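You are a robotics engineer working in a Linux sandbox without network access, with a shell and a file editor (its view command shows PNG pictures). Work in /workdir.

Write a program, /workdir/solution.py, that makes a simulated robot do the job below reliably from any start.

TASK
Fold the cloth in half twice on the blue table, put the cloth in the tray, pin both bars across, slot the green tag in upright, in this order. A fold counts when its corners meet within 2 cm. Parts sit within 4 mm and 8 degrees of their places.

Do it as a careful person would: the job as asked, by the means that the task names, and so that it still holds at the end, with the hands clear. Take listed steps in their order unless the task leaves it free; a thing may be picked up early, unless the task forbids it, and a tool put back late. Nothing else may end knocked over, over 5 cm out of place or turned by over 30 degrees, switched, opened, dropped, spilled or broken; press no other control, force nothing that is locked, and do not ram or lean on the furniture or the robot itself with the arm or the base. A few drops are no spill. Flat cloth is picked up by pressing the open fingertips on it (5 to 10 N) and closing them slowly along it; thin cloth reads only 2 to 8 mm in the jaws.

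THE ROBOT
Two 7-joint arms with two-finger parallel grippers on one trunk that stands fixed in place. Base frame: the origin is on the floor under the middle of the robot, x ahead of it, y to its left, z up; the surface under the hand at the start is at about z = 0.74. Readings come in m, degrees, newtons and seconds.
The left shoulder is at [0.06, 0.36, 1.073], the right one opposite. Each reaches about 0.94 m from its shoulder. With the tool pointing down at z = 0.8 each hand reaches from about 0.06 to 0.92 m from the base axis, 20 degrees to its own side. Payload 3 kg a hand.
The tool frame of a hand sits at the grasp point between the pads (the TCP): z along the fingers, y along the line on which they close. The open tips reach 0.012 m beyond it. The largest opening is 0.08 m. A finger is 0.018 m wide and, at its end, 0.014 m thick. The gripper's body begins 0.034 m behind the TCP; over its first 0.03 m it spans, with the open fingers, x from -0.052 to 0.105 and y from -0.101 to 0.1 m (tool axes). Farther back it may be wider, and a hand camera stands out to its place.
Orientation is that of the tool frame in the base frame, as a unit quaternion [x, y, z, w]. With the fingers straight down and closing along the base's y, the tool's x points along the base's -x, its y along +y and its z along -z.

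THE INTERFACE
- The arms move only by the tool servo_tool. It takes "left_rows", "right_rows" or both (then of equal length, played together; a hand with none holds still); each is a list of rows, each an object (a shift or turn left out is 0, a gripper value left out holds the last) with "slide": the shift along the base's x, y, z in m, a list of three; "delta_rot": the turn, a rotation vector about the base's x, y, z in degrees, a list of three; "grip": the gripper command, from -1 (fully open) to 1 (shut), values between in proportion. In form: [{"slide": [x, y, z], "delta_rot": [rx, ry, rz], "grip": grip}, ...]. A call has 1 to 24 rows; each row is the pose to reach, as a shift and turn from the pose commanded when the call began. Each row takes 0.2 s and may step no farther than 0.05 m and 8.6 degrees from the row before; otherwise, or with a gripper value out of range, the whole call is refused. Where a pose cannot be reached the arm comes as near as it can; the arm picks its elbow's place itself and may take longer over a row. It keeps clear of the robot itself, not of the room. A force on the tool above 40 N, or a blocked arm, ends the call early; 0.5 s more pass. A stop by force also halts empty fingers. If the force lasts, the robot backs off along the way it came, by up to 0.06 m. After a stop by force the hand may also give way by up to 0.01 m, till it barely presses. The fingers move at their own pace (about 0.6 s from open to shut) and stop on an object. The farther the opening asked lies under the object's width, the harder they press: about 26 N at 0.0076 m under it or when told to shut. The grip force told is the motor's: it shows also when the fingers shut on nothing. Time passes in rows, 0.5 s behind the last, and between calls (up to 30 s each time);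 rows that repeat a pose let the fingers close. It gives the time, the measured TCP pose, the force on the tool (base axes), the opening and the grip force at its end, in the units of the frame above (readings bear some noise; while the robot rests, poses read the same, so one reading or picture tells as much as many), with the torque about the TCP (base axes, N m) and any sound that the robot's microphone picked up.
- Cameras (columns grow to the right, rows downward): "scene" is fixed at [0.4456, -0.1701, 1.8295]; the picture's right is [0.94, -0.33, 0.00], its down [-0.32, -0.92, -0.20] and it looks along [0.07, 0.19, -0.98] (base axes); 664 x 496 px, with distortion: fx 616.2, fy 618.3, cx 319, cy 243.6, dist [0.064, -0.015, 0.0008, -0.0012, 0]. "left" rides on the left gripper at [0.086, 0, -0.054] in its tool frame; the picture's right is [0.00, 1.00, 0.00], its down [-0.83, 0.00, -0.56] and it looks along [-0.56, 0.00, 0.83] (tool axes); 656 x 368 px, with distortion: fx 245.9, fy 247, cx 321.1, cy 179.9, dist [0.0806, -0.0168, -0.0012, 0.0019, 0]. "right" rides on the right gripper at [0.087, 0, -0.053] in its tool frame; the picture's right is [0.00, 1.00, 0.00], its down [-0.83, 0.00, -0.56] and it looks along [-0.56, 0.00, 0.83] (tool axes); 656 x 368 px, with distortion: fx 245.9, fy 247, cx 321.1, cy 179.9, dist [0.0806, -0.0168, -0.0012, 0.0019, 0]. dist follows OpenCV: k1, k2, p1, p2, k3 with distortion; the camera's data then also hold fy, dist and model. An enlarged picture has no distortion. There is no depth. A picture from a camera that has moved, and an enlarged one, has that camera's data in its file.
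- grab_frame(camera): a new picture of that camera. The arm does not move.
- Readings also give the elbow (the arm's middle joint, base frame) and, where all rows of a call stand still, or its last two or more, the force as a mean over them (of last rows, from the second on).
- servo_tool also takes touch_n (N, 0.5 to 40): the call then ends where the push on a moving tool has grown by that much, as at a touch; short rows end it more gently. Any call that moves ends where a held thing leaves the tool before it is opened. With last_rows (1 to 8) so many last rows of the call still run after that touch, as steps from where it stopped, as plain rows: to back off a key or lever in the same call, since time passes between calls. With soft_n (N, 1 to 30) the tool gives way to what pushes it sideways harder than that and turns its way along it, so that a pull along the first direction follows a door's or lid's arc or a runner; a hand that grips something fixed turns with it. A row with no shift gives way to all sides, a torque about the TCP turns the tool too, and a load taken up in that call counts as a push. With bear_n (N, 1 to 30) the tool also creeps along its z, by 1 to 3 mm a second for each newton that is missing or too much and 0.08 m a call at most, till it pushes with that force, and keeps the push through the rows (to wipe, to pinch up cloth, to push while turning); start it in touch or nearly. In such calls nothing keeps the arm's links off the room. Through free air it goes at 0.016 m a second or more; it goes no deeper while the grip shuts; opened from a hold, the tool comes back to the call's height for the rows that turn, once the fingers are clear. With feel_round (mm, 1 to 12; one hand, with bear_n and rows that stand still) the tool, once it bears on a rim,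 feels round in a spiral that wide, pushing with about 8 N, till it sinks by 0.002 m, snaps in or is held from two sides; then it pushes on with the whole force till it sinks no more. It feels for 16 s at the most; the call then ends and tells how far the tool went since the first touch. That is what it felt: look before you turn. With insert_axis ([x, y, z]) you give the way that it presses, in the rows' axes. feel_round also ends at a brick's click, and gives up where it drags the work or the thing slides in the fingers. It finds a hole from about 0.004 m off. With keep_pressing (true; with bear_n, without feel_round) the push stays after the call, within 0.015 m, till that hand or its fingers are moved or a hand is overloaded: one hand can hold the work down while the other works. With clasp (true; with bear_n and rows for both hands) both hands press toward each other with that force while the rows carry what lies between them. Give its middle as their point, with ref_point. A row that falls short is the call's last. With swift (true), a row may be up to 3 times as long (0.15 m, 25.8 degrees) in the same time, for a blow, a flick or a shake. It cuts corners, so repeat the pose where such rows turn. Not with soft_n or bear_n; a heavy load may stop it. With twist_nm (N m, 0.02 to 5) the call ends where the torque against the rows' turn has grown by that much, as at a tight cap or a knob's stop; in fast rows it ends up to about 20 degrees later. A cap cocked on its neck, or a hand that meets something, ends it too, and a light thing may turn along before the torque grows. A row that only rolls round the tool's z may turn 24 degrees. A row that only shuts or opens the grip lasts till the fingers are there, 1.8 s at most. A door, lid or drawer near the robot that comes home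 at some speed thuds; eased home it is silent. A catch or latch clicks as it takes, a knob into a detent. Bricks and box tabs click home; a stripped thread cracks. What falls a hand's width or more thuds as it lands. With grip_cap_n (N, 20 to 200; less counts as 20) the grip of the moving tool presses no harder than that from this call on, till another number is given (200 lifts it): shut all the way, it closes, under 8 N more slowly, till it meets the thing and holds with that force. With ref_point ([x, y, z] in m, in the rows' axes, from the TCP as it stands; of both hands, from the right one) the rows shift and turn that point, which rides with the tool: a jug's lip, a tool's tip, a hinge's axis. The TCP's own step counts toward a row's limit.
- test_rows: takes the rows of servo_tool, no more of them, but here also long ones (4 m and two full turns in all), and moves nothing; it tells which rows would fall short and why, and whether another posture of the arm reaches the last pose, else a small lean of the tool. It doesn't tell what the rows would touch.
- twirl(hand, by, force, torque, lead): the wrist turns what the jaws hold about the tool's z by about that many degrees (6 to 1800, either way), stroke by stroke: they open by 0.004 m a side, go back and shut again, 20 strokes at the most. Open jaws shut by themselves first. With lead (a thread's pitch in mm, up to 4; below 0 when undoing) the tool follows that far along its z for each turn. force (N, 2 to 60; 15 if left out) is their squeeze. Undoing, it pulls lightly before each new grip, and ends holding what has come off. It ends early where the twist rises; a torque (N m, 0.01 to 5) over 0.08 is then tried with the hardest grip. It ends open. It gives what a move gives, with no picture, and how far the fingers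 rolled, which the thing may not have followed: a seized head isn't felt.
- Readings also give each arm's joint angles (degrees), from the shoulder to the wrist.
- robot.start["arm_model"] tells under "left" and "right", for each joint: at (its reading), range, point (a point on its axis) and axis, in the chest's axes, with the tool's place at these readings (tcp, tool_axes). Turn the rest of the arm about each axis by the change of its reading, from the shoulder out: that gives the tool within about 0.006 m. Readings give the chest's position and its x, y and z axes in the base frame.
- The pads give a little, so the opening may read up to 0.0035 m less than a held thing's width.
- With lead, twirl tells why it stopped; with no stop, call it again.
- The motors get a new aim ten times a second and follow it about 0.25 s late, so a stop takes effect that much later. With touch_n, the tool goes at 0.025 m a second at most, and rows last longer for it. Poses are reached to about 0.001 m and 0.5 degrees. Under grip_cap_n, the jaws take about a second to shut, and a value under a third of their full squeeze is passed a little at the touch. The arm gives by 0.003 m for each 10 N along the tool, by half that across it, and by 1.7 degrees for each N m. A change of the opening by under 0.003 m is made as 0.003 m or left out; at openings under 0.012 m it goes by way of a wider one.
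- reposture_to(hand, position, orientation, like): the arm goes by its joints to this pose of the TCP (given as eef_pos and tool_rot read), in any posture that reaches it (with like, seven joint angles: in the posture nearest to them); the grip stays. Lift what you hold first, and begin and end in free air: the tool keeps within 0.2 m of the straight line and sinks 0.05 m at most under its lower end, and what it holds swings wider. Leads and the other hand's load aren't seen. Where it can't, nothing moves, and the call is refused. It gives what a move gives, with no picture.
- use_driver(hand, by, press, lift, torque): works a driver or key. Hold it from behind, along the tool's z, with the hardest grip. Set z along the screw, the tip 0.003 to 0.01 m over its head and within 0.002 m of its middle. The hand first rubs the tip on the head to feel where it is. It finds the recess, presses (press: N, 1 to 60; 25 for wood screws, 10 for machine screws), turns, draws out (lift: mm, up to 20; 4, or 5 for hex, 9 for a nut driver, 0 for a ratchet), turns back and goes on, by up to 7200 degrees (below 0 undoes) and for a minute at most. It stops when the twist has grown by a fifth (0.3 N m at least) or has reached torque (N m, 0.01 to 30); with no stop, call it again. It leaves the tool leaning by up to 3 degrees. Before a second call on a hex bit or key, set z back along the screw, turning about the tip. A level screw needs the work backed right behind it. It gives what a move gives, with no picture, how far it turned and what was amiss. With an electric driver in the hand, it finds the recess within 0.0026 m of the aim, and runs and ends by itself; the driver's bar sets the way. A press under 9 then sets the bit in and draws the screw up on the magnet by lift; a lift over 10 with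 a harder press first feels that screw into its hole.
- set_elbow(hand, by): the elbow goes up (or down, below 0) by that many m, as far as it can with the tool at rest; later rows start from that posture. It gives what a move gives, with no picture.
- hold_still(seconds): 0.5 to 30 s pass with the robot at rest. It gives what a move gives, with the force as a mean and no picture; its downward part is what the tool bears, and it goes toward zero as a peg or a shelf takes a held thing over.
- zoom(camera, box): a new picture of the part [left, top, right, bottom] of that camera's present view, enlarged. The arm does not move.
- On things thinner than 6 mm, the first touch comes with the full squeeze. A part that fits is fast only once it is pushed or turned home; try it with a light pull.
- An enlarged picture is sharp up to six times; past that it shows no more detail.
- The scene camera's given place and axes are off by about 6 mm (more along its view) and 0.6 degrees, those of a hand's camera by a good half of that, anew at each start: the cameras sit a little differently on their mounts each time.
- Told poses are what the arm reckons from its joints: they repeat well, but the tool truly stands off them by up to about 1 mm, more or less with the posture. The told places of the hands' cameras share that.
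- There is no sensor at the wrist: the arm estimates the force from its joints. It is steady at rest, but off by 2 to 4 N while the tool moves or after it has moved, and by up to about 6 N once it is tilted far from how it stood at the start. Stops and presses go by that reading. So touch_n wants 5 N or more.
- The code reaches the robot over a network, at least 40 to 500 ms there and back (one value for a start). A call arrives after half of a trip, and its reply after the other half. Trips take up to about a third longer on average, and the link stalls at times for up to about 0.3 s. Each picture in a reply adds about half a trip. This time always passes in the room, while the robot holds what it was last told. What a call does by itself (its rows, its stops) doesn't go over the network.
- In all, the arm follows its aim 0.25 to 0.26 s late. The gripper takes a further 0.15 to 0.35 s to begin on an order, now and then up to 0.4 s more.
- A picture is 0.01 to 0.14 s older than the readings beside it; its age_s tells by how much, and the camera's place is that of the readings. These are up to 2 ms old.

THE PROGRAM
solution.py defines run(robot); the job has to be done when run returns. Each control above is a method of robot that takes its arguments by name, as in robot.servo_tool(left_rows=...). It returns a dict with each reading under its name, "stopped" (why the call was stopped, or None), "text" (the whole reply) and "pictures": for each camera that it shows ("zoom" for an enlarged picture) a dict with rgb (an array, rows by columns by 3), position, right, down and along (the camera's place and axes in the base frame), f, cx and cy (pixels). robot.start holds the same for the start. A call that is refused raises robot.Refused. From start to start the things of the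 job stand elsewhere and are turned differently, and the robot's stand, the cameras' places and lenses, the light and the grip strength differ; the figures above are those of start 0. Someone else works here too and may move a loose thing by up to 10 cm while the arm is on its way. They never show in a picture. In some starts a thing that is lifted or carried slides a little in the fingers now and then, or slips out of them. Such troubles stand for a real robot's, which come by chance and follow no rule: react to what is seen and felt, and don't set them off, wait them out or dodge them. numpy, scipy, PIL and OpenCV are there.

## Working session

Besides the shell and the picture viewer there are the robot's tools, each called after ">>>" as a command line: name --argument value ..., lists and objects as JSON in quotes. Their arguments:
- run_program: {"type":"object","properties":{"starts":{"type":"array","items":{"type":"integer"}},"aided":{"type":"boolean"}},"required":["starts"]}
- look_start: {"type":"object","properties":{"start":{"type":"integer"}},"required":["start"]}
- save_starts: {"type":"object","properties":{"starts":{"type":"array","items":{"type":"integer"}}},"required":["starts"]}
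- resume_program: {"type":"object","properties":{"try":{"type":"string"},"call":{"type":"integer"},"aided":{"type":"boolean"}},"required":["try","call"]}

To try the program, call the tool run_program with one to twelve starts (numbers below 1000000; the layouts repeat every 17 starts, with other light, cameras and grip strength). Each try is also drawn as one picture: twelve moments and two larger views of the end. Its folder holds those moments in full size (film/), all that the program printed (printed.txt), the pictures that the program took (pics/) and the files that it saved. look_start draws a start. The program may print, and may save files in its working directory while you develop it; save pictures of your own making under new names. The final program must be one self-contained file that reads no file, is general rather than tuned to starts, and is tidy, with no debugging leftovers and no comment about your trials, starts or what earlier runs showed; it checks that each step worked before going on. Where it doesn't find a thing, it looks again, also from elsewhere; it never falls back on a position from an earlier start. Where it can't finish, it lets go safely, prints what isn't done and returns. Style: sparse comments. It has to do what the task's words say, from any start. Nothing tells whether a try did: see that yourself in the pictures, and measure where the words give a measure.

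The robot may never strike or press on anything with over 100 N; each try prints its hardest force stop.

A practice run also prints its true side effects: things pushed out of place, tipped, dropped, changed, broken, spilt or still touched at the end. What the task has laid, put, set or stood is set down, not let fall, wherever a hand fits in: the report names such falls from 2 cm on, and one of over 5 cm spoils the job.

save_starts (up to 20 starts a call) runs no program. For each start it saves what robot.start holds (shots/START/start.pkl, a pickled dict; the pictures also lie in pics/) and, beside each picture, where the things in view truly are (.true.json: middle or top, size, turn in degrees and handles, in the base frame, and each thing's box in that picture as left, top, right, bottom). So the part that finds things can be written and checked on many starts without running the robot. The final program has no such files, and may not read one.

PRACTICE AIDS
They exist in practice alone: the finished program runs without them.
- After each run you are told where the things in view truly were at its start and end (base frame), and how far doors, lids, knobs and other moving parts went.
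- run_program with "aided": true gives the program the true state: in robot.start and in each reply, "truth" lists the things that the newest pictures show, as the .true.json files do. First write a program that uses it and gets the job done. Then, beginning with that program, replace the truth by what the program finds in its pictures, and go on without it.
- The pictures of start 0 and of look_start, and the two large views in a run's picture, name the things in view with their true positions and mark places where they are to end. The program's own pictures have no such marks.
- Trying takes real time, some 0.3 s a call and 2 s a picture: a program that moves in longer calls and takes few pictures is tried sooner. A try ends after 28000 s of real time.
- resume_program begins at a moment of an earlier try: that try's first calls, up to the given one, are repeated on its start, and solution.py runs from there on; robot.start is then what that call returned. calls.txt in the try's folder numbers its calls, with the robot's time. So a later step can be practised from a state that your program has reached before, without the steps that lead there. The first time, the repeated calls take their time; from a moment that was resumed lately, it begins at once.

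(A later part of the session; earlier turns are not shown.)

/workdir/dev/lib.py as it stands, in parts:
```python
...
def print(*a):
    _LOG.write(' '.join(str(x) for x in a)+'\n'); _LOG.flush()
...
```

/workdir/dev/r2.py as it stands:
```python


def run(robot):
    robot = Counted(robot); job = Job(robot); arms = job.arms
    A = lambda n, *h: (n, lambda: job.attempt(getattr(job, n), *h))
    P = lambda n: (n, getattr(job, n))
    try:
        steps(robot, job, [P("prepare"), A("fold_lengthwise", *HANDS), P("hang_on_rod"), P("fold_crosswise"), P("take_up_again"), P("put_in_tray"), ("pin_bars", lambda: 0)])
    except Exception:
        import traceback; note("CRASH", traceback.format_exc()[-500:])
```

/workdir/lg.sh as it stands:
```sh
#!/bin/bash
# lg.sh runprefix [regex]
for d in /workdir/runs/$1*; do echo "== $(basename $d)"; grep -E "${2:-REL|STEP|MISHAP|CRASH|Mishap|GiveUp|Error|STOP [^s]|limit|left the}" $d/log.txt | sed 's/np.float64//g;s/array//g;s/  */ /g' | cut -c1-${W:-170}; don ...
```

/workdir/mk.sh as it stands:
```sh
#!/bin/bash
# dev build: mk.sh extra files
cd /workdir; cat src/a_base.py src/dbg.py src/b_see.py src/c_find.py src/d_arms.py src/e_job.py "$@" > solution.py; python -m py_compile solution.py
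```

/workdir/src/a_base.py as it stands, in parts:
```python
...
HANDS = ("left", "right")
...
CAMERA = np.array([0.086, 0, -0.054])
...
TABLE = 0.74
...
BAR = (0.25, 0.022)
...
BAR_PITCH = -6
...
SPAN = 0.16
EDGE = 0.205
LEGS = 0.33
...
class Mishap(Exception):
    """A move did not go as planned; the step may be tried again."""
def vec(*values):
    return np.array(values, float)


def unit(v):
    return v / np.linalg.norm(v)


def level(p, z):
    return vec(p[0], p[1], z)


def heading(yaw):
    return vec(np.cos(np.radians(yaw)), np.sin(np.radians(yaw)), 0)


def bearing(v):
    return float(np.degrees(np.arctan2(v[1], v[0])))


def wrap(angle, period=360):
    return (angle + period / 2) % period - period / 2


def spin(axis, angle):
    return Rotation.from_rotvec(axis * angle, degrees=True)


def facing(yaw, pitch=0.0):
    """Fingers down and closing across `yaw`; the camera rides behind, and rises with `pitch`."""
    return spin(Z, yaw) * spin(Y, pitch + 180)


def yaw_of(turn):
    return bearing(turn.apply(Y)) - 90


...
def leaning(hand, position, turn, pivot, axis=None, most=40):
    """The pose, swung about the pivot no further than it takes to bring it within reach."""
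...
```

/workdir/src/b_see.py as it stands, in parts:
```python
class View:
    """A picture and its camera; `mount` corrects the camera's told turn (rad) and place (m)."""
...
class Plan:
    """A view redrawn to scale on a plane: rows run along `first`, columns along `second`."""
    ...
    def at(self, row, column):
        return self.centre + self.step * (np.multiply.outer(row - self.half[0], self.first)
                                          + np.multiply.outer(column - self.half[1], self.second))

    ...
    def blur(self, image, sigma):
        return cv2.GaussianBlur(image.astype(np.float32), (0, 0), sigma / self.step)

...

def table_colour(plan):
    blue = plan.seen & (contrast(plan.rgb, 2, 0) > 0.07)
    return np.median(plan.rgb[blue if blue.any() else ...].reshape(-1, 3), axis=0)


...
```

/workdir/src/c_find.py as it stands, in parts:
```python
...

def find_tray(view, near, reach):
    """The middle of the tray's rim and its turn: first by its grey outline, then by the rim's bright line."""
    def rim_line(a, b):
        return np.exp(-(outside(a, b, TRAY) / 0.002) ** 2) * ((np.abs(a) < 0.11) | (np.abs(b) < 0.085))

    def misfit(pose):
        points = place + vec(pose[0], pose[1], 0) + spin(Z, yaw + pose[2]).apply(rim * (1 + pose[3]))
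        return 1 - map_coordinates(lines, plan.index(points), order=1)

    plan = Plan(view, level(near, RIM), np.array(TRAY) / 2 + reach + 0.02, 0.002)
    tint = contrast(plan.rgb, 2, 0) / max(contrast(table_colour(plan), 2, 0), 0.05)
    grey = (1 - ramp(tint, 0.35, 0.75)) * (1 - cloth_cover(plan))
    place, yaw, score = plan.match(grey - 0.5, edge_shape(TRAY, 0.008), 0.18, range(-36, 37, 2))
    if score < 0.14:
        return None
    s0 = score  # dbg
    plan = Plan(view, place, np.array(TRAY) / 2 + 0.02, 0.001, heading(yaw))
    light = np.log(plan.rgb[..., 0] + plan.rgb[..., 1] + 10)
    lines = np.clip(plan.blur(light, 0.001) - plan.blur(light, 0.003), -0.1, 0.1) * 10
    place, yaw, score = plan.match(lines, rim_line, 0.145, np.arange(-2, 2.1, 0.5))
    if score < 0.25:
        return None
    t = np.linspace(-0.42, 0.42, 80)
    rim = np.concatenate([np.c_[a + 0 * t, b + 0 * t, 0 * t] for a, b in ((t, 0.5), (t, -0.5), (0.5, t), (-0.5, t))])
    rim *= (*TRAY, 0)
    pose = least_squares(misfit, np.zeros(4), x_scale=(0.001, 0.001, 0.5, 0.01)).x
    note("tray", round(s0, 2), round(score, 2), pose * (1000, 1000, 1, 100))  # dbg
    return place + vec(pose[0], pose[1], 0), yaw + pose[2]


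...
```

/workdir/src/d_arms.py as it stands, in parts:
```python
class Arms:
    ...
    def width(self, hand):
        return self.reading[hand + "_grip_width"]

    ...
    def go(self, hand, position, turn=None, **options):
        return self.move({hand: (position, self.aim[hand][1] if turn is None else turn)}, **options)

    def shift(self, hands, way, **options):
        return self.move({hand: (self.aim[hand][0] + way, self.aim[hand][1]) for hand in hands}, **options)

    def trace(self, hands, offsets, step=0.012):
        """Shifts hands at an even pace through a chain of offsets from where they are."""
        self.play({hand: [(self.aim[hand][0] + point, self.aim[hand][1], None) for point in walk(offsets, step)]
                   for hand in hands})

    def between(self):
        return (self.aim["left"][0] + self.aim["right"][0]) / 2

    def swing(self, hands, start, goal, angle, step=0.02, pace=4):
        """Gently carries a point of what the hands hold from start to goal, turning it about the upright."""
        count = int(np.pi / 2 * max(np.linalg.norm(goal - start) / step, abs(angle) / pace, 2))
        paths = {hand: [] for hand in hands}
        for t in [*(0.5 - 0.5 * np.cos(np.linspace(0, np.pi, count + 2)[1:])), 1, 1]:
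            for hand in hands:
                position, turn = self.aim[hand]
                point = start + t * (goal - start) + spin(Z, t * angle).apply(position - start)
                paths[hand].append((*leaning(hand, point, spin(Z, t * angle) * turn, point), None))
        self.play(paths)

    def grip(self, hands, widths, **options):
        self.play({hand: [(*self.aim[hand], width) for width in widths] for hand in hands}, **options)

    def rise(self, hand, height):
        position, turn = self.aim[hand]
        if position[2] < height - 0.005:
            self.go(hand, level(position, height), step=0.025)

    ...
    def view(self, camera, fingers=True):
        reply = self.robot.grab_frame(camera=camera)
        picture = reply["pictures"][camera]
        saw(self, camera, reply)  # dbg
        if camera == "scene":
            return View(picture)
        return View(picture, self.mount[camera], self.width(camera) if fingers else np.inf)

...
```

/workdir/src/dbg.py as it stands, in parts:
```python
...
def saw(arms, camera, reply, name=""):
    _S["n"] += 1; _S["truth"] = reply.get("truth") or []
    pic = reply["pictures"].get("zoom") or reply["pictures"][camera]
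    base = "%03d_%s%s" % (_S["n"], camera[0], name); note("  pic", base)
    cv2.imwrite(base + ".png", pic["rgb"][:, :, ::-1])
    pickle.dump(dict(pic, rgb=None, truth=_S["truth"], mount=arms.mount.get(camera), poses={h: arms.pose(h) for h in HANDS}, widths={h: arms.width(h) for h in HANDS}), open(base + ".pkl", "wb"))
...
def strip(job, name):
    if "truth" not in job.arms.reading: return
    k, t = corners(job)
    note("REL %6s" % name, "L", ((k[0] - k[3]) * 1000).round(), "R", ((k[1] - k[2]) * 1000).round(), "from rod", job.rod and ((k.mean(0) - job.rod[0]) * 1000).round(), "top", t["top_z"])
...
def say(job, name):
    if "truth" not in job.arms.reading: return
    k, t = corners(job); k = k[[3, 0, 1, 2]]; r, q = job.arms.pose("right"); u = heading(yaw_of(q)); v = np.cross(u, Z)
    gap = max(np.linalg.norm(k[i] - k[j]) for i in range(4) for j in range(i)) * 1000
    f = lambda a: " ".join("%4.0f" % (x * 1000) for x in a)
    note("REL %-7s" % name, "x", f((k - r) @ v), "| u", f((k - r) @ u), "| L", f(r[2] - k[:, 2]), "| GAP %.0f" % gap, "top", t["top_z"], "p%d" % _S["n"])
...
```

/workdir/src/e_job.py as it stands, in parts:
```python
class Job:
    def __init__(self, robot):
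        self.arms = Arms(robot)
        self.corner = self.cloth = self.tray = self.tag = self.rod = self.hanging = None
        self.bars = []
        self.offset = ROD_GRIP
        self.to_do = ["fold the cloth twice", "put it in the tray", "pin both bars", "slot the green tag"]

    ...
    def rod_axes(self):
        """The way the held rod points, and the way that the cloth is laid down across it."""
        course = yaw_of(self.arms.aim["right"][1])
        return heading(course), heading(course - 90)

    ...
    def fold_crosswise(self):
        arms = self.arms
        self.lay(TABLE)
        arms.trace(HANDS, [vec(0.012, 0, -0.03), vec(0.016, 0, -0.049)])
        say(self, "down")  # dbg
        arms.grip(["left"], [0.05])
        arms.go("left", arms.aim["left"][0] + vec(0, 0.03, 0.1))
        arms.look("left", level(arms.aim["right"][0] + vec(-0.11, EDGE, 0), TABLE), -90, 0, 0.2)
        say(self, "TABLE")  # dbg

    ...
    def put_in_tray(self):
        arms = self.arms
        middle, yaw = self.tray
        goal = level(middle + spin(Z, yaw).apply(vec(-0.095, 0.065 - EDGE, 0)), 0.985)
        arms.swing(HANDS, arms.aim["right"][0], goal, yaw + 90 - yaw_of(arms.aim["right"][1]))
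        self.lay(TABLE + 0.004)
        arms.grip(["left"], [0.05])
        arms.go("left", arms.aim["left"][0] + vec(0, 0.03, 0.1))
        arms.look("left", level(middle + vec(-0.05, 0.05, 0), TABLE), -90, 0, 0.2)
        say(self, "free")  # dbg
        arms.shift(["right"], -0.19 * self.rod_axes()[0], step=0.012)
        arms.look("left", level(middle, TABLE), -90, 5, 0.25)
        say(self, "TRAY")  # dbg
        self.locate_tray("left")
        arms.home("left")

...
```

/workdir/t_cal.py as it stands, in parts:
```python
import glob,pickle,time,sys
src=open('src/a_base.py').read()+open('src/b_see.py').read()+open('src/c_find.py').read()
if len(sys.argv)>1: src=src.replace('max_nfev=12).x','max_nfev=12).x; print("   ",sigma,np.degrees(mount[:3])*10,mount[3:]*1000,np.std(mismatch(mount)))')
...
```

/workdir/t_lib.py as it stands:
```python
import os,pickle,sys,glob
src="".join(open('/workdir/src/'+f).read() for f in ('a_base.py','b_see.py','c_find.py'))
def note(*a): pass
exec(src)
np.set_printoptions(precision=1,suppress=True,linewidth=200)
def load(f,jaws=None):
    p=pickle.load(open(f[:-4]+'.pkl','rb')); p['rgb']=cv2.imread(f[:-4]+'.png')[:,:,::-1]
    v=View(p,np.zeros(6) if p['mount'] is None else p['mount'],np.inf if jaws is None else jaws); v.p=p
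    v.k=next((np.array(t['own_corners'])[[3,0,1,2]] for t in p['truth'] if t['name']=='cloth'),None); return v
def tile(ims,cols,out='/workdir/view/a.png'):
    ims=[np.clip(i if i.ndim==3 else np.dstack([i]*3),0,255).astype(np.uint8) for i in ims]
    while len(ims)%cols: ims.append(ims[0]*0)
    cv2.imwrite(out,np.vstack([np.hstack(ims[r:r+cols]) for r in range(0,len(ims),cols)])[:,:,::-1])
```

View /workdir/view/a.png

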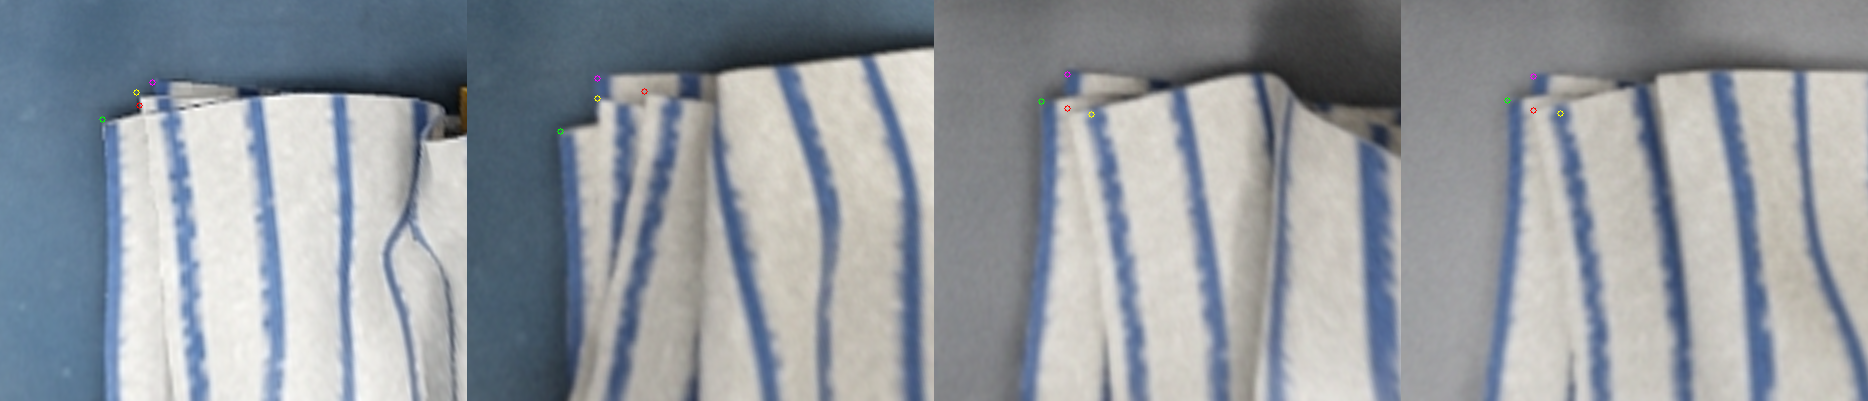

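```bash
cd /workdir; ls shots; ls shots/3 shots/3/pics; cat > t_st.py <<'E'
exec(open('t_lib.py').read())
import json
ims=[]
for d in sorted(glob.glob('shots/*'),key=lambda d:int(d.split('/')[1])):
    s=pickle.load(open(d+'/start.pkl','rb')); v=View(s['pictures']['scene'])
    t=json.load(open(glob.glob(d+'/pics/*scene*.true.json')[0])); t=t if isinstance(t,list) else next(x for x in t.values() if isinstance(x,list))
    c=[x for x in t if x['name']=='cloth'][0]; k=np.array(c['own_corners'])
    pl=Plan(v,k.mean(0),(0.21,0.04),0.0005,unit(k[0]-k[1]) if abs(np.linalg.norm(k[0]-k[1])-0.36)<0.02 else Y); ims.append(pl.rgb[:,::2]); print(d,(k[0]-k.mean(0))*1000)
tile(ims,len(ims))
E
python3 t_st.py
```

```text
0
1
10
11
12
13
14
15
16
2
3
4
5
6
7
8
9
shots/3:
pics
start.pkl

shots/3/pics:
000_left.json
000_left.png
000_left.true.json
000_right.json
000_right.png
000_right.true.json
000_scene.json
000_scene.png
000_scene.true.json
shots/0 [-130.5  184.5   -0.3]
shots/1 [-130.5  184.5   -0.3]
shots/2 [-130.5  184.5   -0.3]
shots/3 [-117.7  192.5   -0.3]
shots/4 [-120.5  191.2   -0.3]
shots/5 [-130.5  184.5   -0.3]
shots/6 [-131.5  183.7   -0.3]
shots/7 [-141.5  176.    -0.3]
shots/8 [-122.5  189.8   -0.3]
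shots/9 [-121.5  190.2   -0.3]
shots/10 [-139.5  177.    -0.3]
shots/11 [-133.5  181.7   -0.3]
shots/12 [-138.5  177.8   -0.3]
shots/13 [-129.   185.2   -0.3]
shots/14 [-130.5  184.5   -0.3]
shots/15 [-129.5  184.8   -0.3]
shots/16 [-130.5  184.5   -0.3]
```

View /workdir/view/a.png

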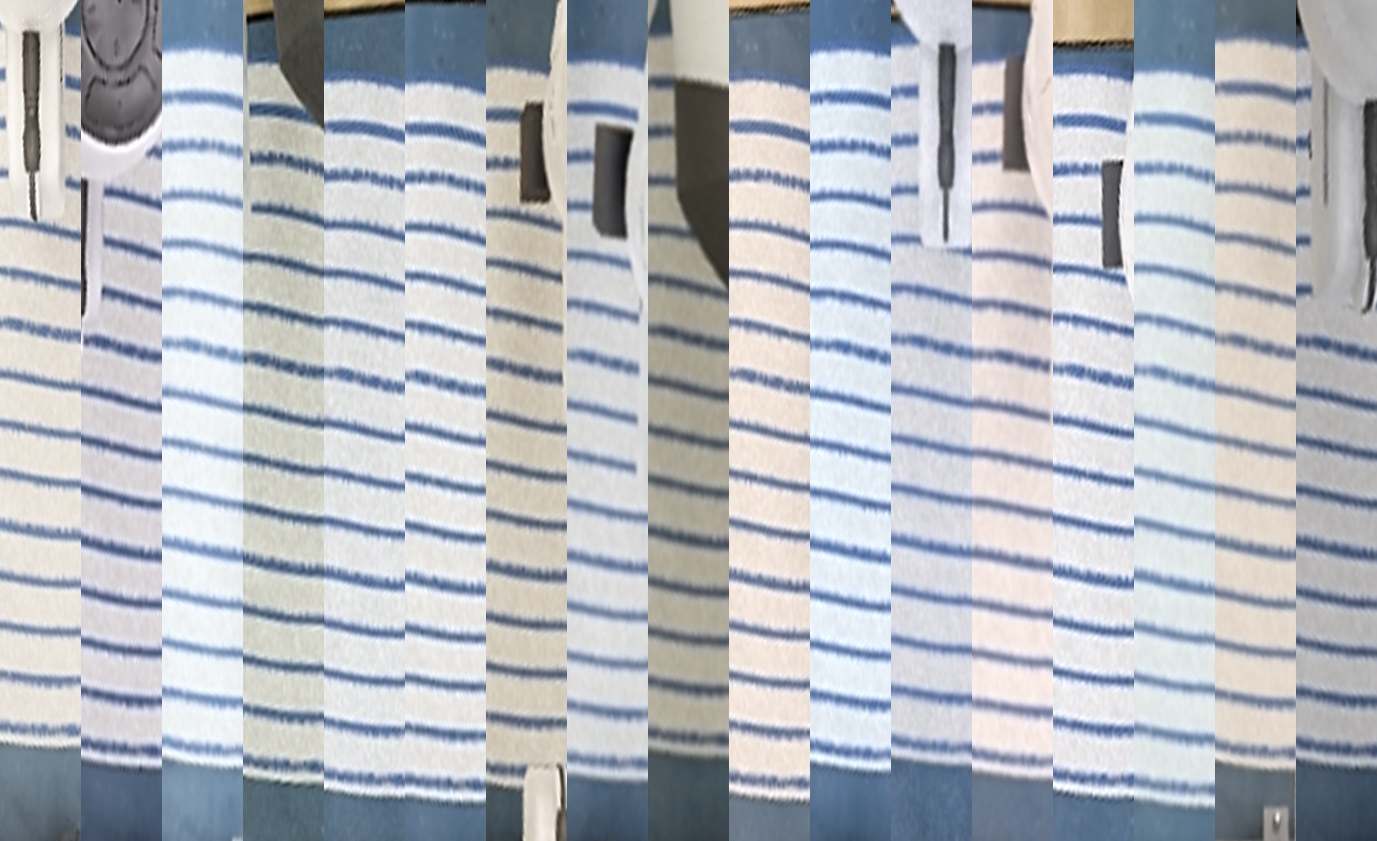

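```bash
cd /workdir; cat > t_tip2.py <<'E'
exec(open('t_lib.py').read())
np.set_printoptions(precision=2)
for f in ['079_start2/021','079_start8/022','079_start8/028']:
    v=load('runs/'+f+'_lz.png'); r,q=v.p['poses']['right']; along=heading(yaw_of(q)); ahead=np.cross(along,Z)
    for nm,k in (('inner',v.k[2]-0.003*along),('outer',v.k[3]-0.003*along)):
        pl=Plan(v,k,(0.002,0.03),0.0005,along,ahead); rgb=pl.rgb.mean(0)[20::4]+4
        print(f,nm,'x from -20 step 2'); print(' R  ',rgb[:,0].round().astype(int)); print(' B/R',np.log(rgb[:,2]/rgb[:,0])); print(' B/G',np.log(rgb[:,2]/rgb[:,1]))
E
python3 t_tip2.py
```

```text
079_start2/021 inner x from -20 step 2
 R   [ 81  81  69  53  44  41  40  39  38  40  40  50  54 124 178 185 185 181 177 175 159 111 173 170 167 163]
 B/R [ 0.43  0.42  0.42  0.45  0.46  0.44  0.44  0.45  0.44  0.44  0.4   0.78  0.76  0.17 -0.03 -0.04 -0.03 -0.03 -0.02 -0.02  0.    0.19 -0.   -0.03 -0.04 -0.03]
 B/G [ 0.17  0.17  0.18  0.19  0.2   0.2   0.19  0.21  0.2   0.19  0.18  0.44  0.43  0.1  -0.02 -0.03 -0.03 -0.02 -0.02 -0.02 -0.    0.12 -0.01 -0.03 -0.03 -0.03]
079_start2/021 outer x from -20 step 2
 R   [ 55  55  56  57  56  57  59  60  63  63  60  66  68 141 182 181 169 159 149 138 122 105  90  74  75  91]
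 B/R [ 0.42  0.41  0.4   0.39  0.4   0.38  0.38  0.38  0.38  0.4   0.37  0.74  0.73  0.17 -0.   -0.01  0.    0.02  0.05  0.09  0.13  0.19  0.27  0.38  0.4   0.35]
 B/G [ 0.19  0.18  0.18  0.18  0.18  0.17  0.17  0.18  0.18  0.19  0.16  0.41  0.4   0.11 -0.   -0.02 -0.01  0.    0.02  0.03  0.05  0.09  0.12  0.17  0.17  0.15]
079_start8/022 inner x from -20 step 2
 R   [ 88  91  96 100 107 108 111 114 114 112 109 113 107 127 120 106 107 107 107 108 113 122 115 120 136 159]
 B/R [ 0.02 -0.01 -0.03 -0.02 -0.04 -0.03 -0.03 -0.03 -0.03 -0.03  0.01  0.09  0.12  0.03  0.09  0.16  0.18  0.2   0.22  0.22  0.2   0.14  0.17  0.13  0.05 -0.03]
 B/G [-0.   -0.02 -0.02 -0.03 -0.03 -0.03 -0.03 -0.03 -0.03 -0.02  0.01  0.06  0.08  0.02  0.06  0.1   0.12  0.13  0.13  0.14  0.12  0.09  0.12  0.1   0.04 -0.02]
079_start8/022 outer x from -20 step 2
 R   [ 40  37  38  36  36  36  37  42  44  44  48  50  69 149 161 162 167 170 172 176 177 180 177 112  59  53]
 B/R [ 0.33  0.36  0.36  0.38  0.39  0.37  0.36  0.31  0.28  0.3   0.38  0.68  0.44 -0.06 -0.12 -0.13 -0.13 -0.12 -0.11 -0.11 -0.1  -0.1  -0.1   0.14  0.59  0.64]
 B/G [ 0.12  0.14  0.13  0.14  0.14  0.13  0.13  0.12  0.11  0.12  0.21  0.4   0.26 -0.04 -0.08 -0.09 -0.08 -0.08 -0.08 -0.08 -0.07 -0.07 -0.07  0.09  0.36  0.38]
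079_start8/028 inner x from -20 step 2
 R   [ 70  61  57  56  55  55  54  54  53  50  40  38  70 125 131 127 126 126 134 132 110 109 141 133 133 137]
 B/R [ 0.03  0.    0.    0.   -0.01 -0.01 -0.01 -0.01 -0.   -0.    0.42  0.67  0.25 -0.12 -0.13 -0.12 -0.12 -0.12 -0.13 -0.12  0.03  0.02 -0.11 -0.13 -0.12 -0.12]
 B/G [ 0.01  0.   -0.01  0.   -0.   -0.01 -0.01 -0.   -0.   -0.    0.27  0.39  0.15 -0.08 -0.08 -0.08 -0.07 -0.07 -0.08 -0.08  0.02  0.02 -0.07 -0.08 -0.08 -0.08]
079_start8/028 outer x from -20 step 2
 R   [ 61  60  60  59  59  58  59  58  58  50  42  42  88 124 132 133 127 125 124 119 115 107  94  84  88  92]
 B/R [-0.   -0.01 -0.02  0.    0.01  0.02  0.    0.01  0.01  0.01  0.66  0.67  0.13 -0.1  -0.14 -0.14 -0.12 -0.11 -0.1  -0.1  -0.07 -0.06 -0.01  0.05  0.   -0.01]
 B/G [-0.    0.   -0.01 -0.01  0.    0.01 -0.    0.01  0.    0.01  0.39  0.39  0.08 -0.07 -0.09 -0.09 -0.08 -0.07 -0.06 -0.06 -0.05 -0.04 -0.01  0.04  0.01 -0.  ]
```

```bash
cd /workdir; cp -r src src_bak3; python3 - <<'E'
import re
def sub(f,a,b,n=1):
    s=open(f).read(); assert a in s,(f,a); open(f,'w').write(s.replace(a,b,n))
sub('src/a_base.py','EDGE = 0.205','EDGE = 0.195')
sub('src/b_see.py','def table_colour(plan):','''def tint(plan, first, second):
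    rgb = plan.blur(plan.rgb, 0.0004) + 4
    return np.log(rgb[..., first] / rgb[..., second])


def patches(mask, least):
    """The mask without its specks of fewer pixels."""
    _, labels, stats, _ = cv2.connectedComponentsWithStats(mask.astype(np.uint8))
    return (labels > 0) & (stats[labels, cv2.CC_STAT_AREA] >= least)


def table_colour(plan):''')
sub('src/c_find.py','def find_tray(view','''def find_leg_tip(view, near, along):
    """Where the outermost corner of a leg that hangs over the table appears, in the level plane through `near`."""
    plan = Plan(view, near, (0.06, 0.022), 0.0004, along)
    shade = tint(plan, 2, 0)
    cloth = ((shade < np.median(shade[-40:]) - 0.13) & plan.seen).astype(np.uint8)
    rows, columns = np.nonzero(patches(cv2.morphologyEx(cloth, cv2.MORPH_CLOSE, np.ones((9, 1))), 300))
    if not len(rows) or rows.max() > len(shade) - 10:
        raise Mishap("the cloth is not seen hanging from the rod")
    return plan.at(rows.max(), columns[rows > rows.max() - 0.008 / plan.step].mean())


def find_hem(view, near, along):
    """The striped hems of a leg that has been laid down: their outermost end, midway between the layers."""
    plan = Plan(view, near, (0.045, 0.045), 0.0004, along, np.cross(along, Z))
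    shade = tint(plan, 2, 1)
    ground = np.median(shade[-30:])
    stripes = patches((shade > ground + max(0.1, 0.5 * (np.percentile(shade, 99.5) - ground))) & plan.seen, 120)
    stripes[:, np.argmax(stripes.sum(0) > 15) + int(0.02 / plan.step):] = False
    rows = np.nonzero(stripes.any(1))[0]
    if len(rows) < 25:
        raise Mishap("the hem is not seen where it was laid")
    edge = stripes[rows].argmax(1)
    note("  hem", plan.at(rows.max(), np.median(edge[-8:])) * 1000, plan.at(rows.max(), np.percentile(edge[-60:], 15)) * 1000)  # dbg
    return plan.at(rows.max(), (np.median(edge[-8:]) + np.percentile(edge[-60:], 15)) / 2)


def find_tray(view''')
E
cat > t_tip2.py <<'E'
exec(open('t_lib.py').read())
def note(*a): print(*a)
for f in ['079_start2/019','079_start2/020','079_start2/025','079_start8/019','079_start8/020','079_start8/026']:
    v=load('runs/'+f+'_lz.png'); r,q=v.p['poses']['right']; along=heading(yaw_of(q)); ahead=np.cross(along,Z)
    for ks,dx in ((v.k[:2],-0.025),(v.k[2:],0.019)):
        z=ks[:,2].mean(); t=find_leg_tip(v,level(r+0.195*along+dx*ahead,z),along)
        app=v.eye+(ks-v.eye)*((z-v.eye[2])/(ks[:,2]-v.eye[2]))[:,None]
        print(f,'du',((t-app)@along)*1000,'dx',((t-app)@ahead)*1000)
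for f in ['079_start2/021','079_start8/021','079_start8/022','079_start8/028']:
    v=load('runs/'+f+'_lz.png'); r,q=v.p['poses']['right']; along=heading(yaw_of(q)); ahead=np.cross(along,Z)
    t=find_hem(v,level(r+0.195*along+0.005*ahead,v.k[2:,2].mean()),along); print(f,'true',v.k[3]*1000,v.k[2]*1000)
E
python3 t_tip2.py
```

```text
079_start2/019 du [ 1.6 -0.5] dx [ 7.9 -4.8]
079_start2/019 du [ 7.5 -1. ] dx [19.7  3.3]
079_start2/020 du [ 1.2 -0.4] dx [ 5.4 -4.6]
079_start2/020 du [ 7.  -0.6] dx [22.1 -0.3]
079_start2/025 du [-0.1  1.8] dx [ 1.3 -1.4]
079_start2/025 du [-0.3 -0.8] dx [11.3 -1.1]
079_start8/019 du [1.4 1.2] dx [-1.2 -4.8]
079_start8/019 du [12.8  0.7] dx [11.9  2.5]
079_start8/020 du [0.5 1.2] dx [-3.3 -9.2]
079_start8/020 du [12.4  0.5] dx [11.7  2. ]
079_start8/026 du [0.6 6.3] dx [ 2.5 -0.8]
079_start8/026 du [0.5 0.6] dx [8.7 0.6]
  hem [ 549.6 -138.6  741. ] [ 533.2 -138.6  741. ]
079_start2/021 true [ 548. -138.  741.] [ 533. -147.  741.]
  hem [475.2 -72.5 741. ] [475.4 -72.5 741. ]
079_start8/021 true [475. -73. 741.] [467. -85. 741.]
  hem [496.3 -92.1 741. ] [493.9 -92.1 741. ]
079_start8/022 true [496. -92. 741.] [ 485. -107.  741.]
  hem [514.5 214.1 745. ] [504.9 214.1 745. ]
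079_start8/028 true [515. 214. 745.] [506. 207. 745.]
```

```bash
cd /workdir; python3 - <<'E'
import re
def sub(f,a,b,n=1):
    s=open(f).read(); assert a in s,(f,a); open(f,'w').write(s.replace(a,b,n))
def method(f,name,new):
    s=open(f).read(); m=re.search(r'    def %s\(self.*?(?=\n    def |\n    # |\Z)'%name,s,re.S); assert m,name
    open(f,'w').write(s[:m.start()]+new.strip('\n')+'\n'+s[m.end():])
J='src/e_job.py'; A='src/d_arms.py'
method(A,'zoom','''
    def zoom(self, hand, row):
        """An enlarged view round the middle of this row of the hand's picture."""
        reply = self.robot.zoom(camera=hand, box=[200, row - 70, 440, row + 70])
        saw(self, hand, reply, "z")  # dbg
        return View(reply["pictures"]["zoom"], self.mount[hand])
''')
method(A,'look','''
    def look(self, hand, target, yaw, pitch, distance, close=False, **options):
        """A view of the target by the hand's camera, which faces along `yaw`."""
        turn, slant = facing(yaw, pitch), np.radians(25 - pitch)
        eye = target + distance * (Z * np.cos(slant) - heading(yaw) * np.sin(slant))
        self.rise(hand, 0.88)
        self.go(hand, *leaning(hand, eye - turn.apply(CAMERA), turn, target), rest=1, **options)
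        return self.zoom(hand, 140) if close else self.view(hand)
''')
sub(A,'''        count = int(np.pi / 2 * max''','''        angle = wrap(angle)
        count = int(np.pi / 2 * max''')
method(J,'clamp','''
    def leg_tips(self, view, lengths):
        """Where the corners of the back and the front leg appear, if they hang that far down."""
        position, (along, ahead) = self.arms.aim["right"][0], self.rod_axes()
        return [find_leg_tip(view, position + EDGE * along + side * ahead - length * Z, along)
                for side, length in zip((-0.025, 0.019), lengths)]

    def measure_legs(self):
        """How far the back and the front leg hang below the hand, by a low view and one from above."""
        arms, usual = self.arms, LEGS / 2 + vec(-0.015, 0.015)
        position, (along, _) = arms.aim["right"][0], self.rod_axes()
        low = arms.look("left", position + EDGE * along - LEGS / 2 * Z, bearing(-along), -30, 0.24, True, width=0.06)
        say(self, "A")  # dbg
        arms.go("left", position + (SPAN + 0.11) * along + 0.03 * Z, facing(bearing(-along), BAR_PITCH))
        arms.go("left", position + SPAN * along + 0.03 * Z, rest=2)
        high = arms.zoom("left", 80)
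        say(self, "B")  # dbg
        lengths = []
        for first, second in zip(self.leg_tips(low, usual), self.leg_tips(high, usual)):
            slopes = [(tip - view.eye) @ along / (view.eye - tip)[2] for tip, view in ((first, low), (second, high))]
            lengths.append(position[2] - first[2] + (second - first) @ along / (slopes[0] - slopes[1]))
        note("REL legs", np.round(np.array(lengths) * 1000, 1))  # dbg
        return lengths

    def clamp(self):
        """Levels the rod and measures the cloth on it; then the left hand grips the rod through the cloth."""
        arms = self.arms
        along, ahead = self.rod_axes()
        self.legs = self.measure_legs()
        droop = (sum(self.legs) - LEGS) / 2
        if droop > 0.005:
            position, turn = arms.aim["right"]
            arms.shift(["left"], 0.11 * along + 0.01 * Z)
            arms.go("right", position, spin(ahead, np.degrees(droop / EDGE)) * turn)
            self.legs = self.measure_legs()
        if abs(sum(self.legs) - LEGS) > 0.025 or not 0.015 < self.legs[1] - self.legs[0] < 0.08:
            raise Mishap("the cloth does not hang as it should")
        arms.shift(["left"], -0.032 * Z, step=0.016)
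        arms.grip(["left"], [0.04, 0.032, 0.028, 0], grip_cap_n=40)
        if abs(arms.width("left") - BAR[1] - 0.003) > 0.005:
            raise Mishap("the left hand missed the rod")
        tip = self.leg_tips(arms.zoom("left", 80), self.legs)[0] - arms.between()
        self.back_tip = vec(tip @ along, tip @ ahead)
        say(self, "C")  # dbg
        note("REL back", np.round((self.back_tip + (SPAN / 2, 0)) * 1000, 1))  # dbg
''')
method(J,'lay','''
    def trail_front_leg(self, floor):
        """Drags the longer leg till its hem lies flat and abreast of the other; gives the way from tip to hem."""
        arms = self.arms
        along, ahead = self.rod_axes()
        touch = (floor + self.legs[1] - arms.between()[2]) * Z
        arms.trace(HANDS, [touch + 0.009 * Z, touch + 0.04 * ahead - 0.011 * Z, touch + 0.07 * ahead - 0.019 * Z])
        say(self, "drag")  # dbg
        strayed, chain = 0, [0.012 * ahead, -0.018 * ahead]
        for _ in range(3):
            arms.trace(HANDS, chain, 0.01)
            near = level(arms.aim["right"][0] + EDGE * along + 0.005 * ahead, floor + 0.001)
            hem = find_hem(arms.zoom("left", 80), near, along)
            miss = level(hem - arms.between(), 0) - self.back_tip @ (along, ahead)
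            say(self, "hover")  # dbg
            note("REL miss", np.round(miss @ ahead * 1000, 1), np.round(miss @ along * 1000, 1))  # dbg
            side = np.clip(strayed + miss @ along / 0.5, -0.03, 0.03) - strayed
            if abs(side) < 0.009:
                break
            strayed += side
            chain = [0.02 * ahead, side * along + 0.032 * ahead, side * along + 0.002 * ahead]
        return miss

    def lay(self, floor):
        """Lays the hanging cloth down, the shorter leg's corners on those of the longer one."""
        arms, ahead = self.arms, self.rod_axes()[1]
        over = (self.trail_front_leg(floor) @ ahead - 0.006) * ahead
        height = arms.between()[2]
        land = over + (floor + self.legs[0] - height) * Z
        arms.trace(HANDS, [over, land, land + 0.015 * (ahead - Z), level(land + (self.legs[0] - 0.075) * ahead, 0.812 - height)])
        say(self, "laid")  # dbg
''')
sub(J,'''        self.lay(TABLE + 0.004)
''','''        self.lay(TABLE + 0.004)
        note("REL rod in tray", np.round((arms.aim["right"][0] - middle) * 1000))  # dbg
        arms.shift(HANDS, 0.008 * self.rod_axes()[1] - 0.018 * Z, step=0.005, touch_n=8)
        say(self, "down")  # dbg
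''')
sub(J,'-90, 0, 0.2)\n        say(self, "TABLE")','-90, 0, 0.2, True)\n        say(self, "TABLE")')
sub(J,'level(middle + vec(-0.05, 0.05, 0), TABLE), -90, 0, 0.2)','level(middle + vec(-0.01, 0.05, 0), TABLE), -90, 0, 0.2, True)')
sub(J,'self.rod = self.hanging = None','self.rod = self.legs = self.back_tip = None')
E
./mk.sh dev/r2.py
```

```text
(no output)
```

>>> run_program --starts '[1,3]' --aided true

```text
start 1: the program ran to its end; ended at 262 s after 130 calls; force stops 0; side effects: ks bar is still touched; ticking is still touched; picture: runs/080_start1/film.png
truly, at the start (base frame, m): cloth middle [0.53, -0.129, 0.741], its own corners [[0.395, 0.058, 0.741], [0.396, -0.302, 0.742], [0.656, -0.311, 0.741], [0.655, 0.049, 0.741]], 100% lying open; blue table top [0.649, 0.315, 0.74], turned -90.0 degrees; tray top [0.545, 0.215, 0.744], turned -90.0 degrees; keeper bar middle [0.702, -0.175, 0.748], turned -90.0 degrees; keeper bar middle [0.801, -0.191, 0.748], turned -79.0 degrees; green tag middle [0.705, 0.03, 0.78], turned -90.0 degrees; tray middle [0.539, 0.215, 0.767], turned -90.0 degrees; leaflet middle [0.843, 0.325, 0.873], turned -90.0 degrees; red tag middle [0.765, 0.03, 0.78], turned -90.0 degrees; swatch pad middle [0.6, 0.415, 0.752], turned -180.0 degrees; binding roll middle [0.46, 0.415, 0.756], turned 90.0 degrees; label roll middle [0.898, -0.28, 0.76], turned 90.0 degrees; label roll middle [0.89, -0.205, 0.76], turned 90.0 degrees; label roll middle [0.898, -0.13, 0.76], turned 90.0 degrees; brown mailer right inner wall middle [0.52, 0.514, 0.741], turned to 0.0 degrees (shut 90.0, open 0.0); label roll middle [0.89, -0.055, 0.76], turned 90.0 degrees
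truly, at the end (base frame, m): cloth middle [0.544, 0.237, 0.767], its own corners [[0.483, 0.294, 0.746], [0.475, 0.278, 0.747], [0.476, 0.292, 0.745], [0.464, 0.285, 0.762]], 20% lying open; blue table top [0.649, 0.315, 0.74], turned -90.0 degrees; tray top [0.545, 0.215, 0.744], turned -90.0 degrees; keeper bar middle [0.566, 0.181, 0.804], turned -91.0 degrees; keeper bar middle [0.801, -0.191, 0.748], turned -79.0 degrees; green tag middle [0.705, 0.03, 0.78], turned -90.0 degrees; tray middle [0.539, 0.215, 0.767], turned -90.0 degrees; swatch pad middle [0.6, 0.415, 0.752], turned -180.0 degrees; binding roll middle [0.46, 0.415, 0.756], turned 90.0 degrees; red tag middle [0.765, 0.03, 0.78], turned -90.0 degrees; brown mailer right inner wall middle [0.52, 0.514, 0.741], turned to 0.0 degrees (shut 90.0, open 0.0); leaflet middle [0.843, 0.325, 0.873], turned -90.0 degrees; brown mailer right outer wall middle [0.52, 0.578, 0.741], turned to 0.0 degrees (shut 90.0, open 0.0); brown mailer right back ear middle [0.612, 0.582, 0.741], turned to 0.0 degrees (shut 90.0, open 0.0); label roll middle [0.89, -0.055, 0.76], turned 90.0 degrees; brown mailer right lid wing middle [0.706, 0.597, 0.741], turned to 0.0 degrees (shut 90.0, open 0.0)
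truly, parts that move: brown mailer right inner wall turns from 90 (shut) to 0 (open) degrees: 0 at the start, 0 to 0 on the way, 0 at the end; brown mailer right wall top turns from 90 (shut) to 0 (open) degrees: 0 at the start, 0 to 0 on the way, 0 at the end; brown mailer right outer wall turns from 90 (shut) to 0 (open) degrees: 0 at the start, 0 to 0 on the way, 0 at the end; brown mailer right back ear turns from 90 (shut) to 0 (open) degrees: 0 at the start, 0 to 0 on the way, 0 at the end; brown mailer back wall turns from 90 (shut) to 0 (open) degrees: -0 at the start, -0 to -0 on the way, -0 at the end; brown mailer right lid wing turns from 90 (shut) to 0 (open) degrees: 0 at the start, 0 to 0 on the way, 0 at the end; brown mailer right front ear turns from 90 (shut) to 0 (open) degrees: -0 at the start, -0 to -0 on the way, -0 at the end; brown mailer front wall turns from 90 (shut) to 0 (open) degrees: 0 at the start, 0 to 0 on the way, 0 at the end

start 3: the program ran to its end; ended at 283 s after 138 calls; force stops 0; side effects: none; picture: runs/080_start3/film.png
truly, at the start (base frame, m): cloth middle [0.554, -0.097, 0.741], its own corners [[0.432, 0.098, 0.741], [0.409, -0.261, 0.742], [0.667, -0.287, 0.741], [0.691, 0.072, 0.741]], 100% lying open; blue table top [0.699, 0.365, 0.74], turned -90.0 degrees; tray top [0.595, 0.265, 0.744], turned -90.0 degrees; keeper bar middle [0.845, -0.051, 0.748], turned 90.0 degrees; keeper bar middle [0.786, -0.096, 0.748], turned -88.0 degrees; green tag middle [0.755, 0.08, 0.78], turned -90.0 degrees; tray middle [0.589, 0.265, 0.767], turned -90.0 degrees; binding roll middle [0.51, 0.465, 0.756], turned 90.0 degrees; swatch pad middle [0.65, 0.465, 0.752], turned -180.0 degrees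; brown mailer right inner wall middle [0.57, 0.564, 0.741], turned to 0.0 degrees (shut 90.0, open 0.0); leaflet middle [0.893, 0.375, 0.873], turned -90.0 degrees; brown mailer right wall top middle [0.57, 0.595, 0.741], turned to 0.0 degrees (shut 90.0, open 0.0); red tag middle [0.815, 0.08, 0.78], turned -90.0 degrees
truly, at the end (base frame, m): cloth middle [0.483, -0.035, 0.758], its own corners [[0.463, 0.025, 0.741], [0.496, -0.012, 0.741], [0.503, 0.019, 0.741], [0.461, 0.017, 0.741]], 20% lying open; blue table top [0.699, 0.365, 0.74], turned -90.0 degrees; tray top [0.595, 0.265, 0.744], turned -90.0 degrees; keeper bar middle [0.481, -0.088, 0.754], turned 88.0 degrees; keeper bar middle [0.786, -0.096, 0.748], turned -88.0 degrees; green tag middle [0.76, 0.081, 0.78], turned -90.0 degrees; binding roll middle [0.51, 0.465, 0.756], turned 90.0 degrees; brown mailer right front ear middle [0.478, 0.632, 0.741], turned to -0.0 degrees (shut 90.0, open 0.0); brown mailer right inner wall middle [0.57, 0.564, 0.741], turned to 0.0 degrees (shut 90.0, open 0.0); brown mailer right wall top middle [0.57, 0.595, 0.741], turned to 0.0 degrees (shut 90.0, open 0.0); brown mailer right outer wall middle [0.57, 0.628, 0.741], turned to 0.0 degrees (shut 90.0, open 0.0); swatch pad middle [0.65, 0.465, 0.752], turned -180.0 degrees; brown mailer front wall middle [0.477, 0.76, 0.741], turned to 0.0 degrees (shut 90.0, open 0.0); brown mailer right back ear middle [0.662, 0.632, 0.741], turned to 0.0 degrees (shut 90.0, open 0.0); tray middle [0.589, 0.265, 0.767], turned -90.0 degrees; brown mailer middle [0.57, 0.76, 0.741], turned -90.0 degrees
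truly, parts that move: brown mailer right inner wall turns from 90 (shut) to 0 (open) degrees: 0 at the start, 0 to 0 on the way, 0 at the end; brown mailer right wall top turns from 90 (shut) to 0 (open) degrees: 0 at the start, 0 to 0 on the way, 0 at the end; brown mailer right front ear turns from 90 (shut) to 0 (open) degrees: -0 at the start, -0 to -0 on the way, -0 at the end; brown mailer right outer wall turns from 90 (shut) to 0 (open) degrees: 0 at the start, 0 to 0 on the way, 0 at the end; brown mailer front wall turns from 90 (shut) to 0 (open) degrees: 0 at the start, 0 to 0 on the way, 0 at the end; brown mailer right back ear turns from 90 (shut) to 0 (open) degrees: 0 at the start, 0 to 0 on the way, 0 at the end
```

```bash
cd /workdir; ./lg.sh 080 "REL|STEP|MISHAP|CRASH|Mishap|hem|STOP"
```

```text
== 080_start1
 0.0 STEP prepare call 0
 37.7 STEP fold_lengthwise call 18
 49.0 mv l [526.3 22.3 755. ] w40.0 F[0 0 1] J[ 63 41 -25 116 25 31 -68] STOP stopped in row 6 (left hand): the force on the tool changed by as much as was as
 51.0 mv r [ 525.8 -273.6 754.5] w40.0 F[0 0 1] J[ 29 28 -15 139 8 15 -82] STOP stopped in row 7 (right hand): the force on the tool changed by as much as was a
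 72.7 REL draped L [ 2. 9. -2.] R [-2. 9. -1.] from rod None top 0.757
 72.7 STEP hang_on_rod call 33
 109.4 mv r [ 424.1 -131.7 857.3] w39.6 F[ 0 0 -1] J[ 81 6 -47 154 4 17 31] STOP elbow
 124.2 mv l [542.3 13.1 755.7] w16.9 F[-1 1 2] J[ 64 44 -26 112 25 34 -70] | r [ 533.2 -276.3 755.1] w16.6 F[0 1 1] J[ 48 33 -30 136 36 20 -102] STOP stopped in row 5 (le
 146.5 REL draped L [ 3. 10. -2.] R [-3. 8. -1.] from rod [109. -12. -14.] top 0.771
 147.9 REL lead 14.1 x 47.4 yaw -0.3
 157.5 mv r [ 465.4 -131.6 899.2] w40.0 F[ 0 0 -1] J[100 5 -69 148 5 25 27] STOP elbow
 173.5 mv r [ 425.5 -132.1 964.3] w21.6 F[ 0 1 -2] J[ 72 -16 -40 151 -22 38 49] STOP elbow
 173.5 REL lifted x -30 -29 12 14 | u 192 193 187 198 | L 139 153 175 179 | GAP 60 top 0.975 p17
 181.1 REL turned x -30 -28 12 14 | u 192 193 188 199 | L 139 152 175 179 | GAP 60 top 0.976 p17
 185.0 REL A x -30 -28 13 15 | u 191 192 187 198 | L 140 153 176 180 | GAP 61 top 0.975 p18
 188.4 REL B x -30 -28 13 15 | u 191 192 187 198 | L 140 153 176 180 | GAP 61 top 0.975 p19
 188.4 REL legs [154.4 177.7]
 192.9 REL C x -25 -24 13 22 | u 191 193 187 199 | L 140 153 176 180 | GAP 62 top 0.975 p20
 192.9 REL back [193.4 -26. ]
 192.9 STEP fold_crosswise call 95
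 197.1 REL drag x -26 -24 -35 -32 | u 191 193 183 197 | L 140 153 157 158 | GAP 21 top 0.91 p20
 198.8 hem [471.6 -23.6 741. ] [469.6 -23.6 741. ]
 198.8 REL hover x -23 -22 -11 -8 | u 191 194 183 198 | L 140 153 157 158 | GAP 24 top 0.909 p21
 198.8 REL miss 15.6 4.0
 201.9 REL laid x -94 -100 -101 -99 | u 191 196 184 198 | L 66 68 69 71 | GAP 14 top 0.824 p21
 203.6 REL down x -98 -106 -109 -106 | u 200 204 190 205 | L 18 20 21 23 | GAP 15 top 0.793 p21
 213.9 REL TABLE x -99 -106 -109 -106 | u 199 204 190 205 | L 17 19 20 22 | GAP 15 top 0.794 p22
 213.9 STEP take_up_again call 106
 223.3 REL pushed x -113 -120 -123 -120 | u 196 201 187 201 | L 18 20 21 23 | GAP 14 top 0.793 p23
 231.2 REL A x -26 -26 17 18 | u 190 193 187 201 | L 144 151 180 178 | GAP 57 top 0.975 p24
 234.4 REL B x -27 -27 16 17 | u 190 193 187 201 | L 145 152 180 179 | GAP 57 top 0.975 p25
 234.4 REL legs [152.8 171.6]
 243.6 REL C x -22 -21 14 15 | u 189 196 189 204 | L 144 152 179 178 | GAP 52 top 0.973 p26
 243.6 REL back [195.8 -21.4]
 243.6 STEP put_in_tray call 122
 254.9 REL drag x -31 -33 -47 -43 | u 190 196 185 202 | L 143 150 151 152 | GAP 19 top 0.906 p26
 256.6 hem [478.13 287.44 745. ] [473.33 287.41 745. ]
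 256.6 REL hover x -12 -12 -27 -23 | u 189 197 186 203 | L 145 150 150 152 | GAP 19 top 0.905 p27
 256.6 REL miss -3.6 6.4
 259.0 hem [476.9 292.23 745. ] [475.3 292.22 745. ]
 259.0 REL hover x -15 -14 -28 -27 | u 188 196 180 194 | L 145 150 150 152 | GAP 21 top 0.906 p28
 259.0 REL miss -5.2 -1.6
 262.2 mv l [568.8 258.9 810. ] w25.2 F[-6 3 0] J[ 112 -80 -102 127 -85 69 -34] | r [563.9 96.6 820.7] w22.0 F[ 4 -1 -1] J[164 -99 -90 94 -97 85 -12] STOP out of reach
 262.2 STOP ['right hand out of reach, approached as far as the arm can: row 11 (row 11: joint 1, 2 at its end (1 is at the shoulder); short by 0.012 m and 0.0 degrees)']
 262.2 CRASH ^^^^^^^^^^^^^^^^^^^^^^^^^^^^^^^^^^^^^^^^^^^^^^^^^^^^^^^^^^^^^^^^^^^^^^^^^^^
 raise Mishap(stop)
<run_path>.Mishap: out of reach
== 080_start3
 0.0 STEP prepare call 0
 36.3 STEP fold_lengthwise call 18
 49.0 mv l [560.1 53.4 754.4] w40.0 F[ 1 0 -1] J[ 57 42 -24 114 22 31 -75] STOP stopped in row 6 (left hand): the force on the tool changed by as much as was as
 51.0 mv r [ 539.4 -240.1 754.6] w40.0 F[1 1 1] J[ 33 30 -15 134 10 18 -76] STOP stopped in row 6 (right hand): the force on the tool changed by as much as was a
 73.5 REL draped L [ 2. 10. -2.] R [-4. 10. -1.] from rod None top 0.757
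 73.5 STEP hang_on_rod call 33
 104.0 mv r [ 499.7 -190.7 761.8] w21.7 F[0 0 1] J[ 19 27 7 145 31 -3 -97] STOP stopped in row 7 (right hand): the force on the tool changed by as much as was a
 137.8 mv r [480.4 -80.1 859.7] w40.6 F[1 1 0] J[ 71 16 -35 139 14 23 25] STOP elbow
 180.3 REL draped L [17. 9. -2.] R [-2. 9. -1.] from rod [104. -7. -14.] top 0.772
 181.7 REL lead 9.2 x 44.6 yaw 1.4
 192.1 mv r [518.4 -78.9 899.7] w40.0 F[0 1 0] J[ 64 14 -31 133 8 31 27] STOP elbow
 207.8 mv r [478.2 -78.4 965.1] w21.5 F[1 1 0] J[ 77 -1 -42 138 -6 38 39] STOP elbow
 207.8 REL lifted x -24 -18 18 18 | u 191 197 168 191 | L 153 165 171 168 | GAP 51 top 0.975 p18
 215.7 REL turned x -23 -17 19 19 | u 190 196 166 190 | L 154 166 171 169 | GAP 51 top 0.975 p18
 219.7 REL A x -23 -17 19 19 | u 191 197 167 191 | L 155 166 172 169 | GAP 51 top 0.975 p19
 223.3 REL B x -23 -17 19 19 | u 190 196 166 190 | L 155 166 172 169 | GAP 51 top 0.975 p20
 223.3 REL legs [170.3 160.6]
 223.3 MISHAP lift_rod the cloth does not hang as it should
 282.3 CRASH ~~^^^^^^^^^^^^^^^^^^^^^^^^^^^^^^
```

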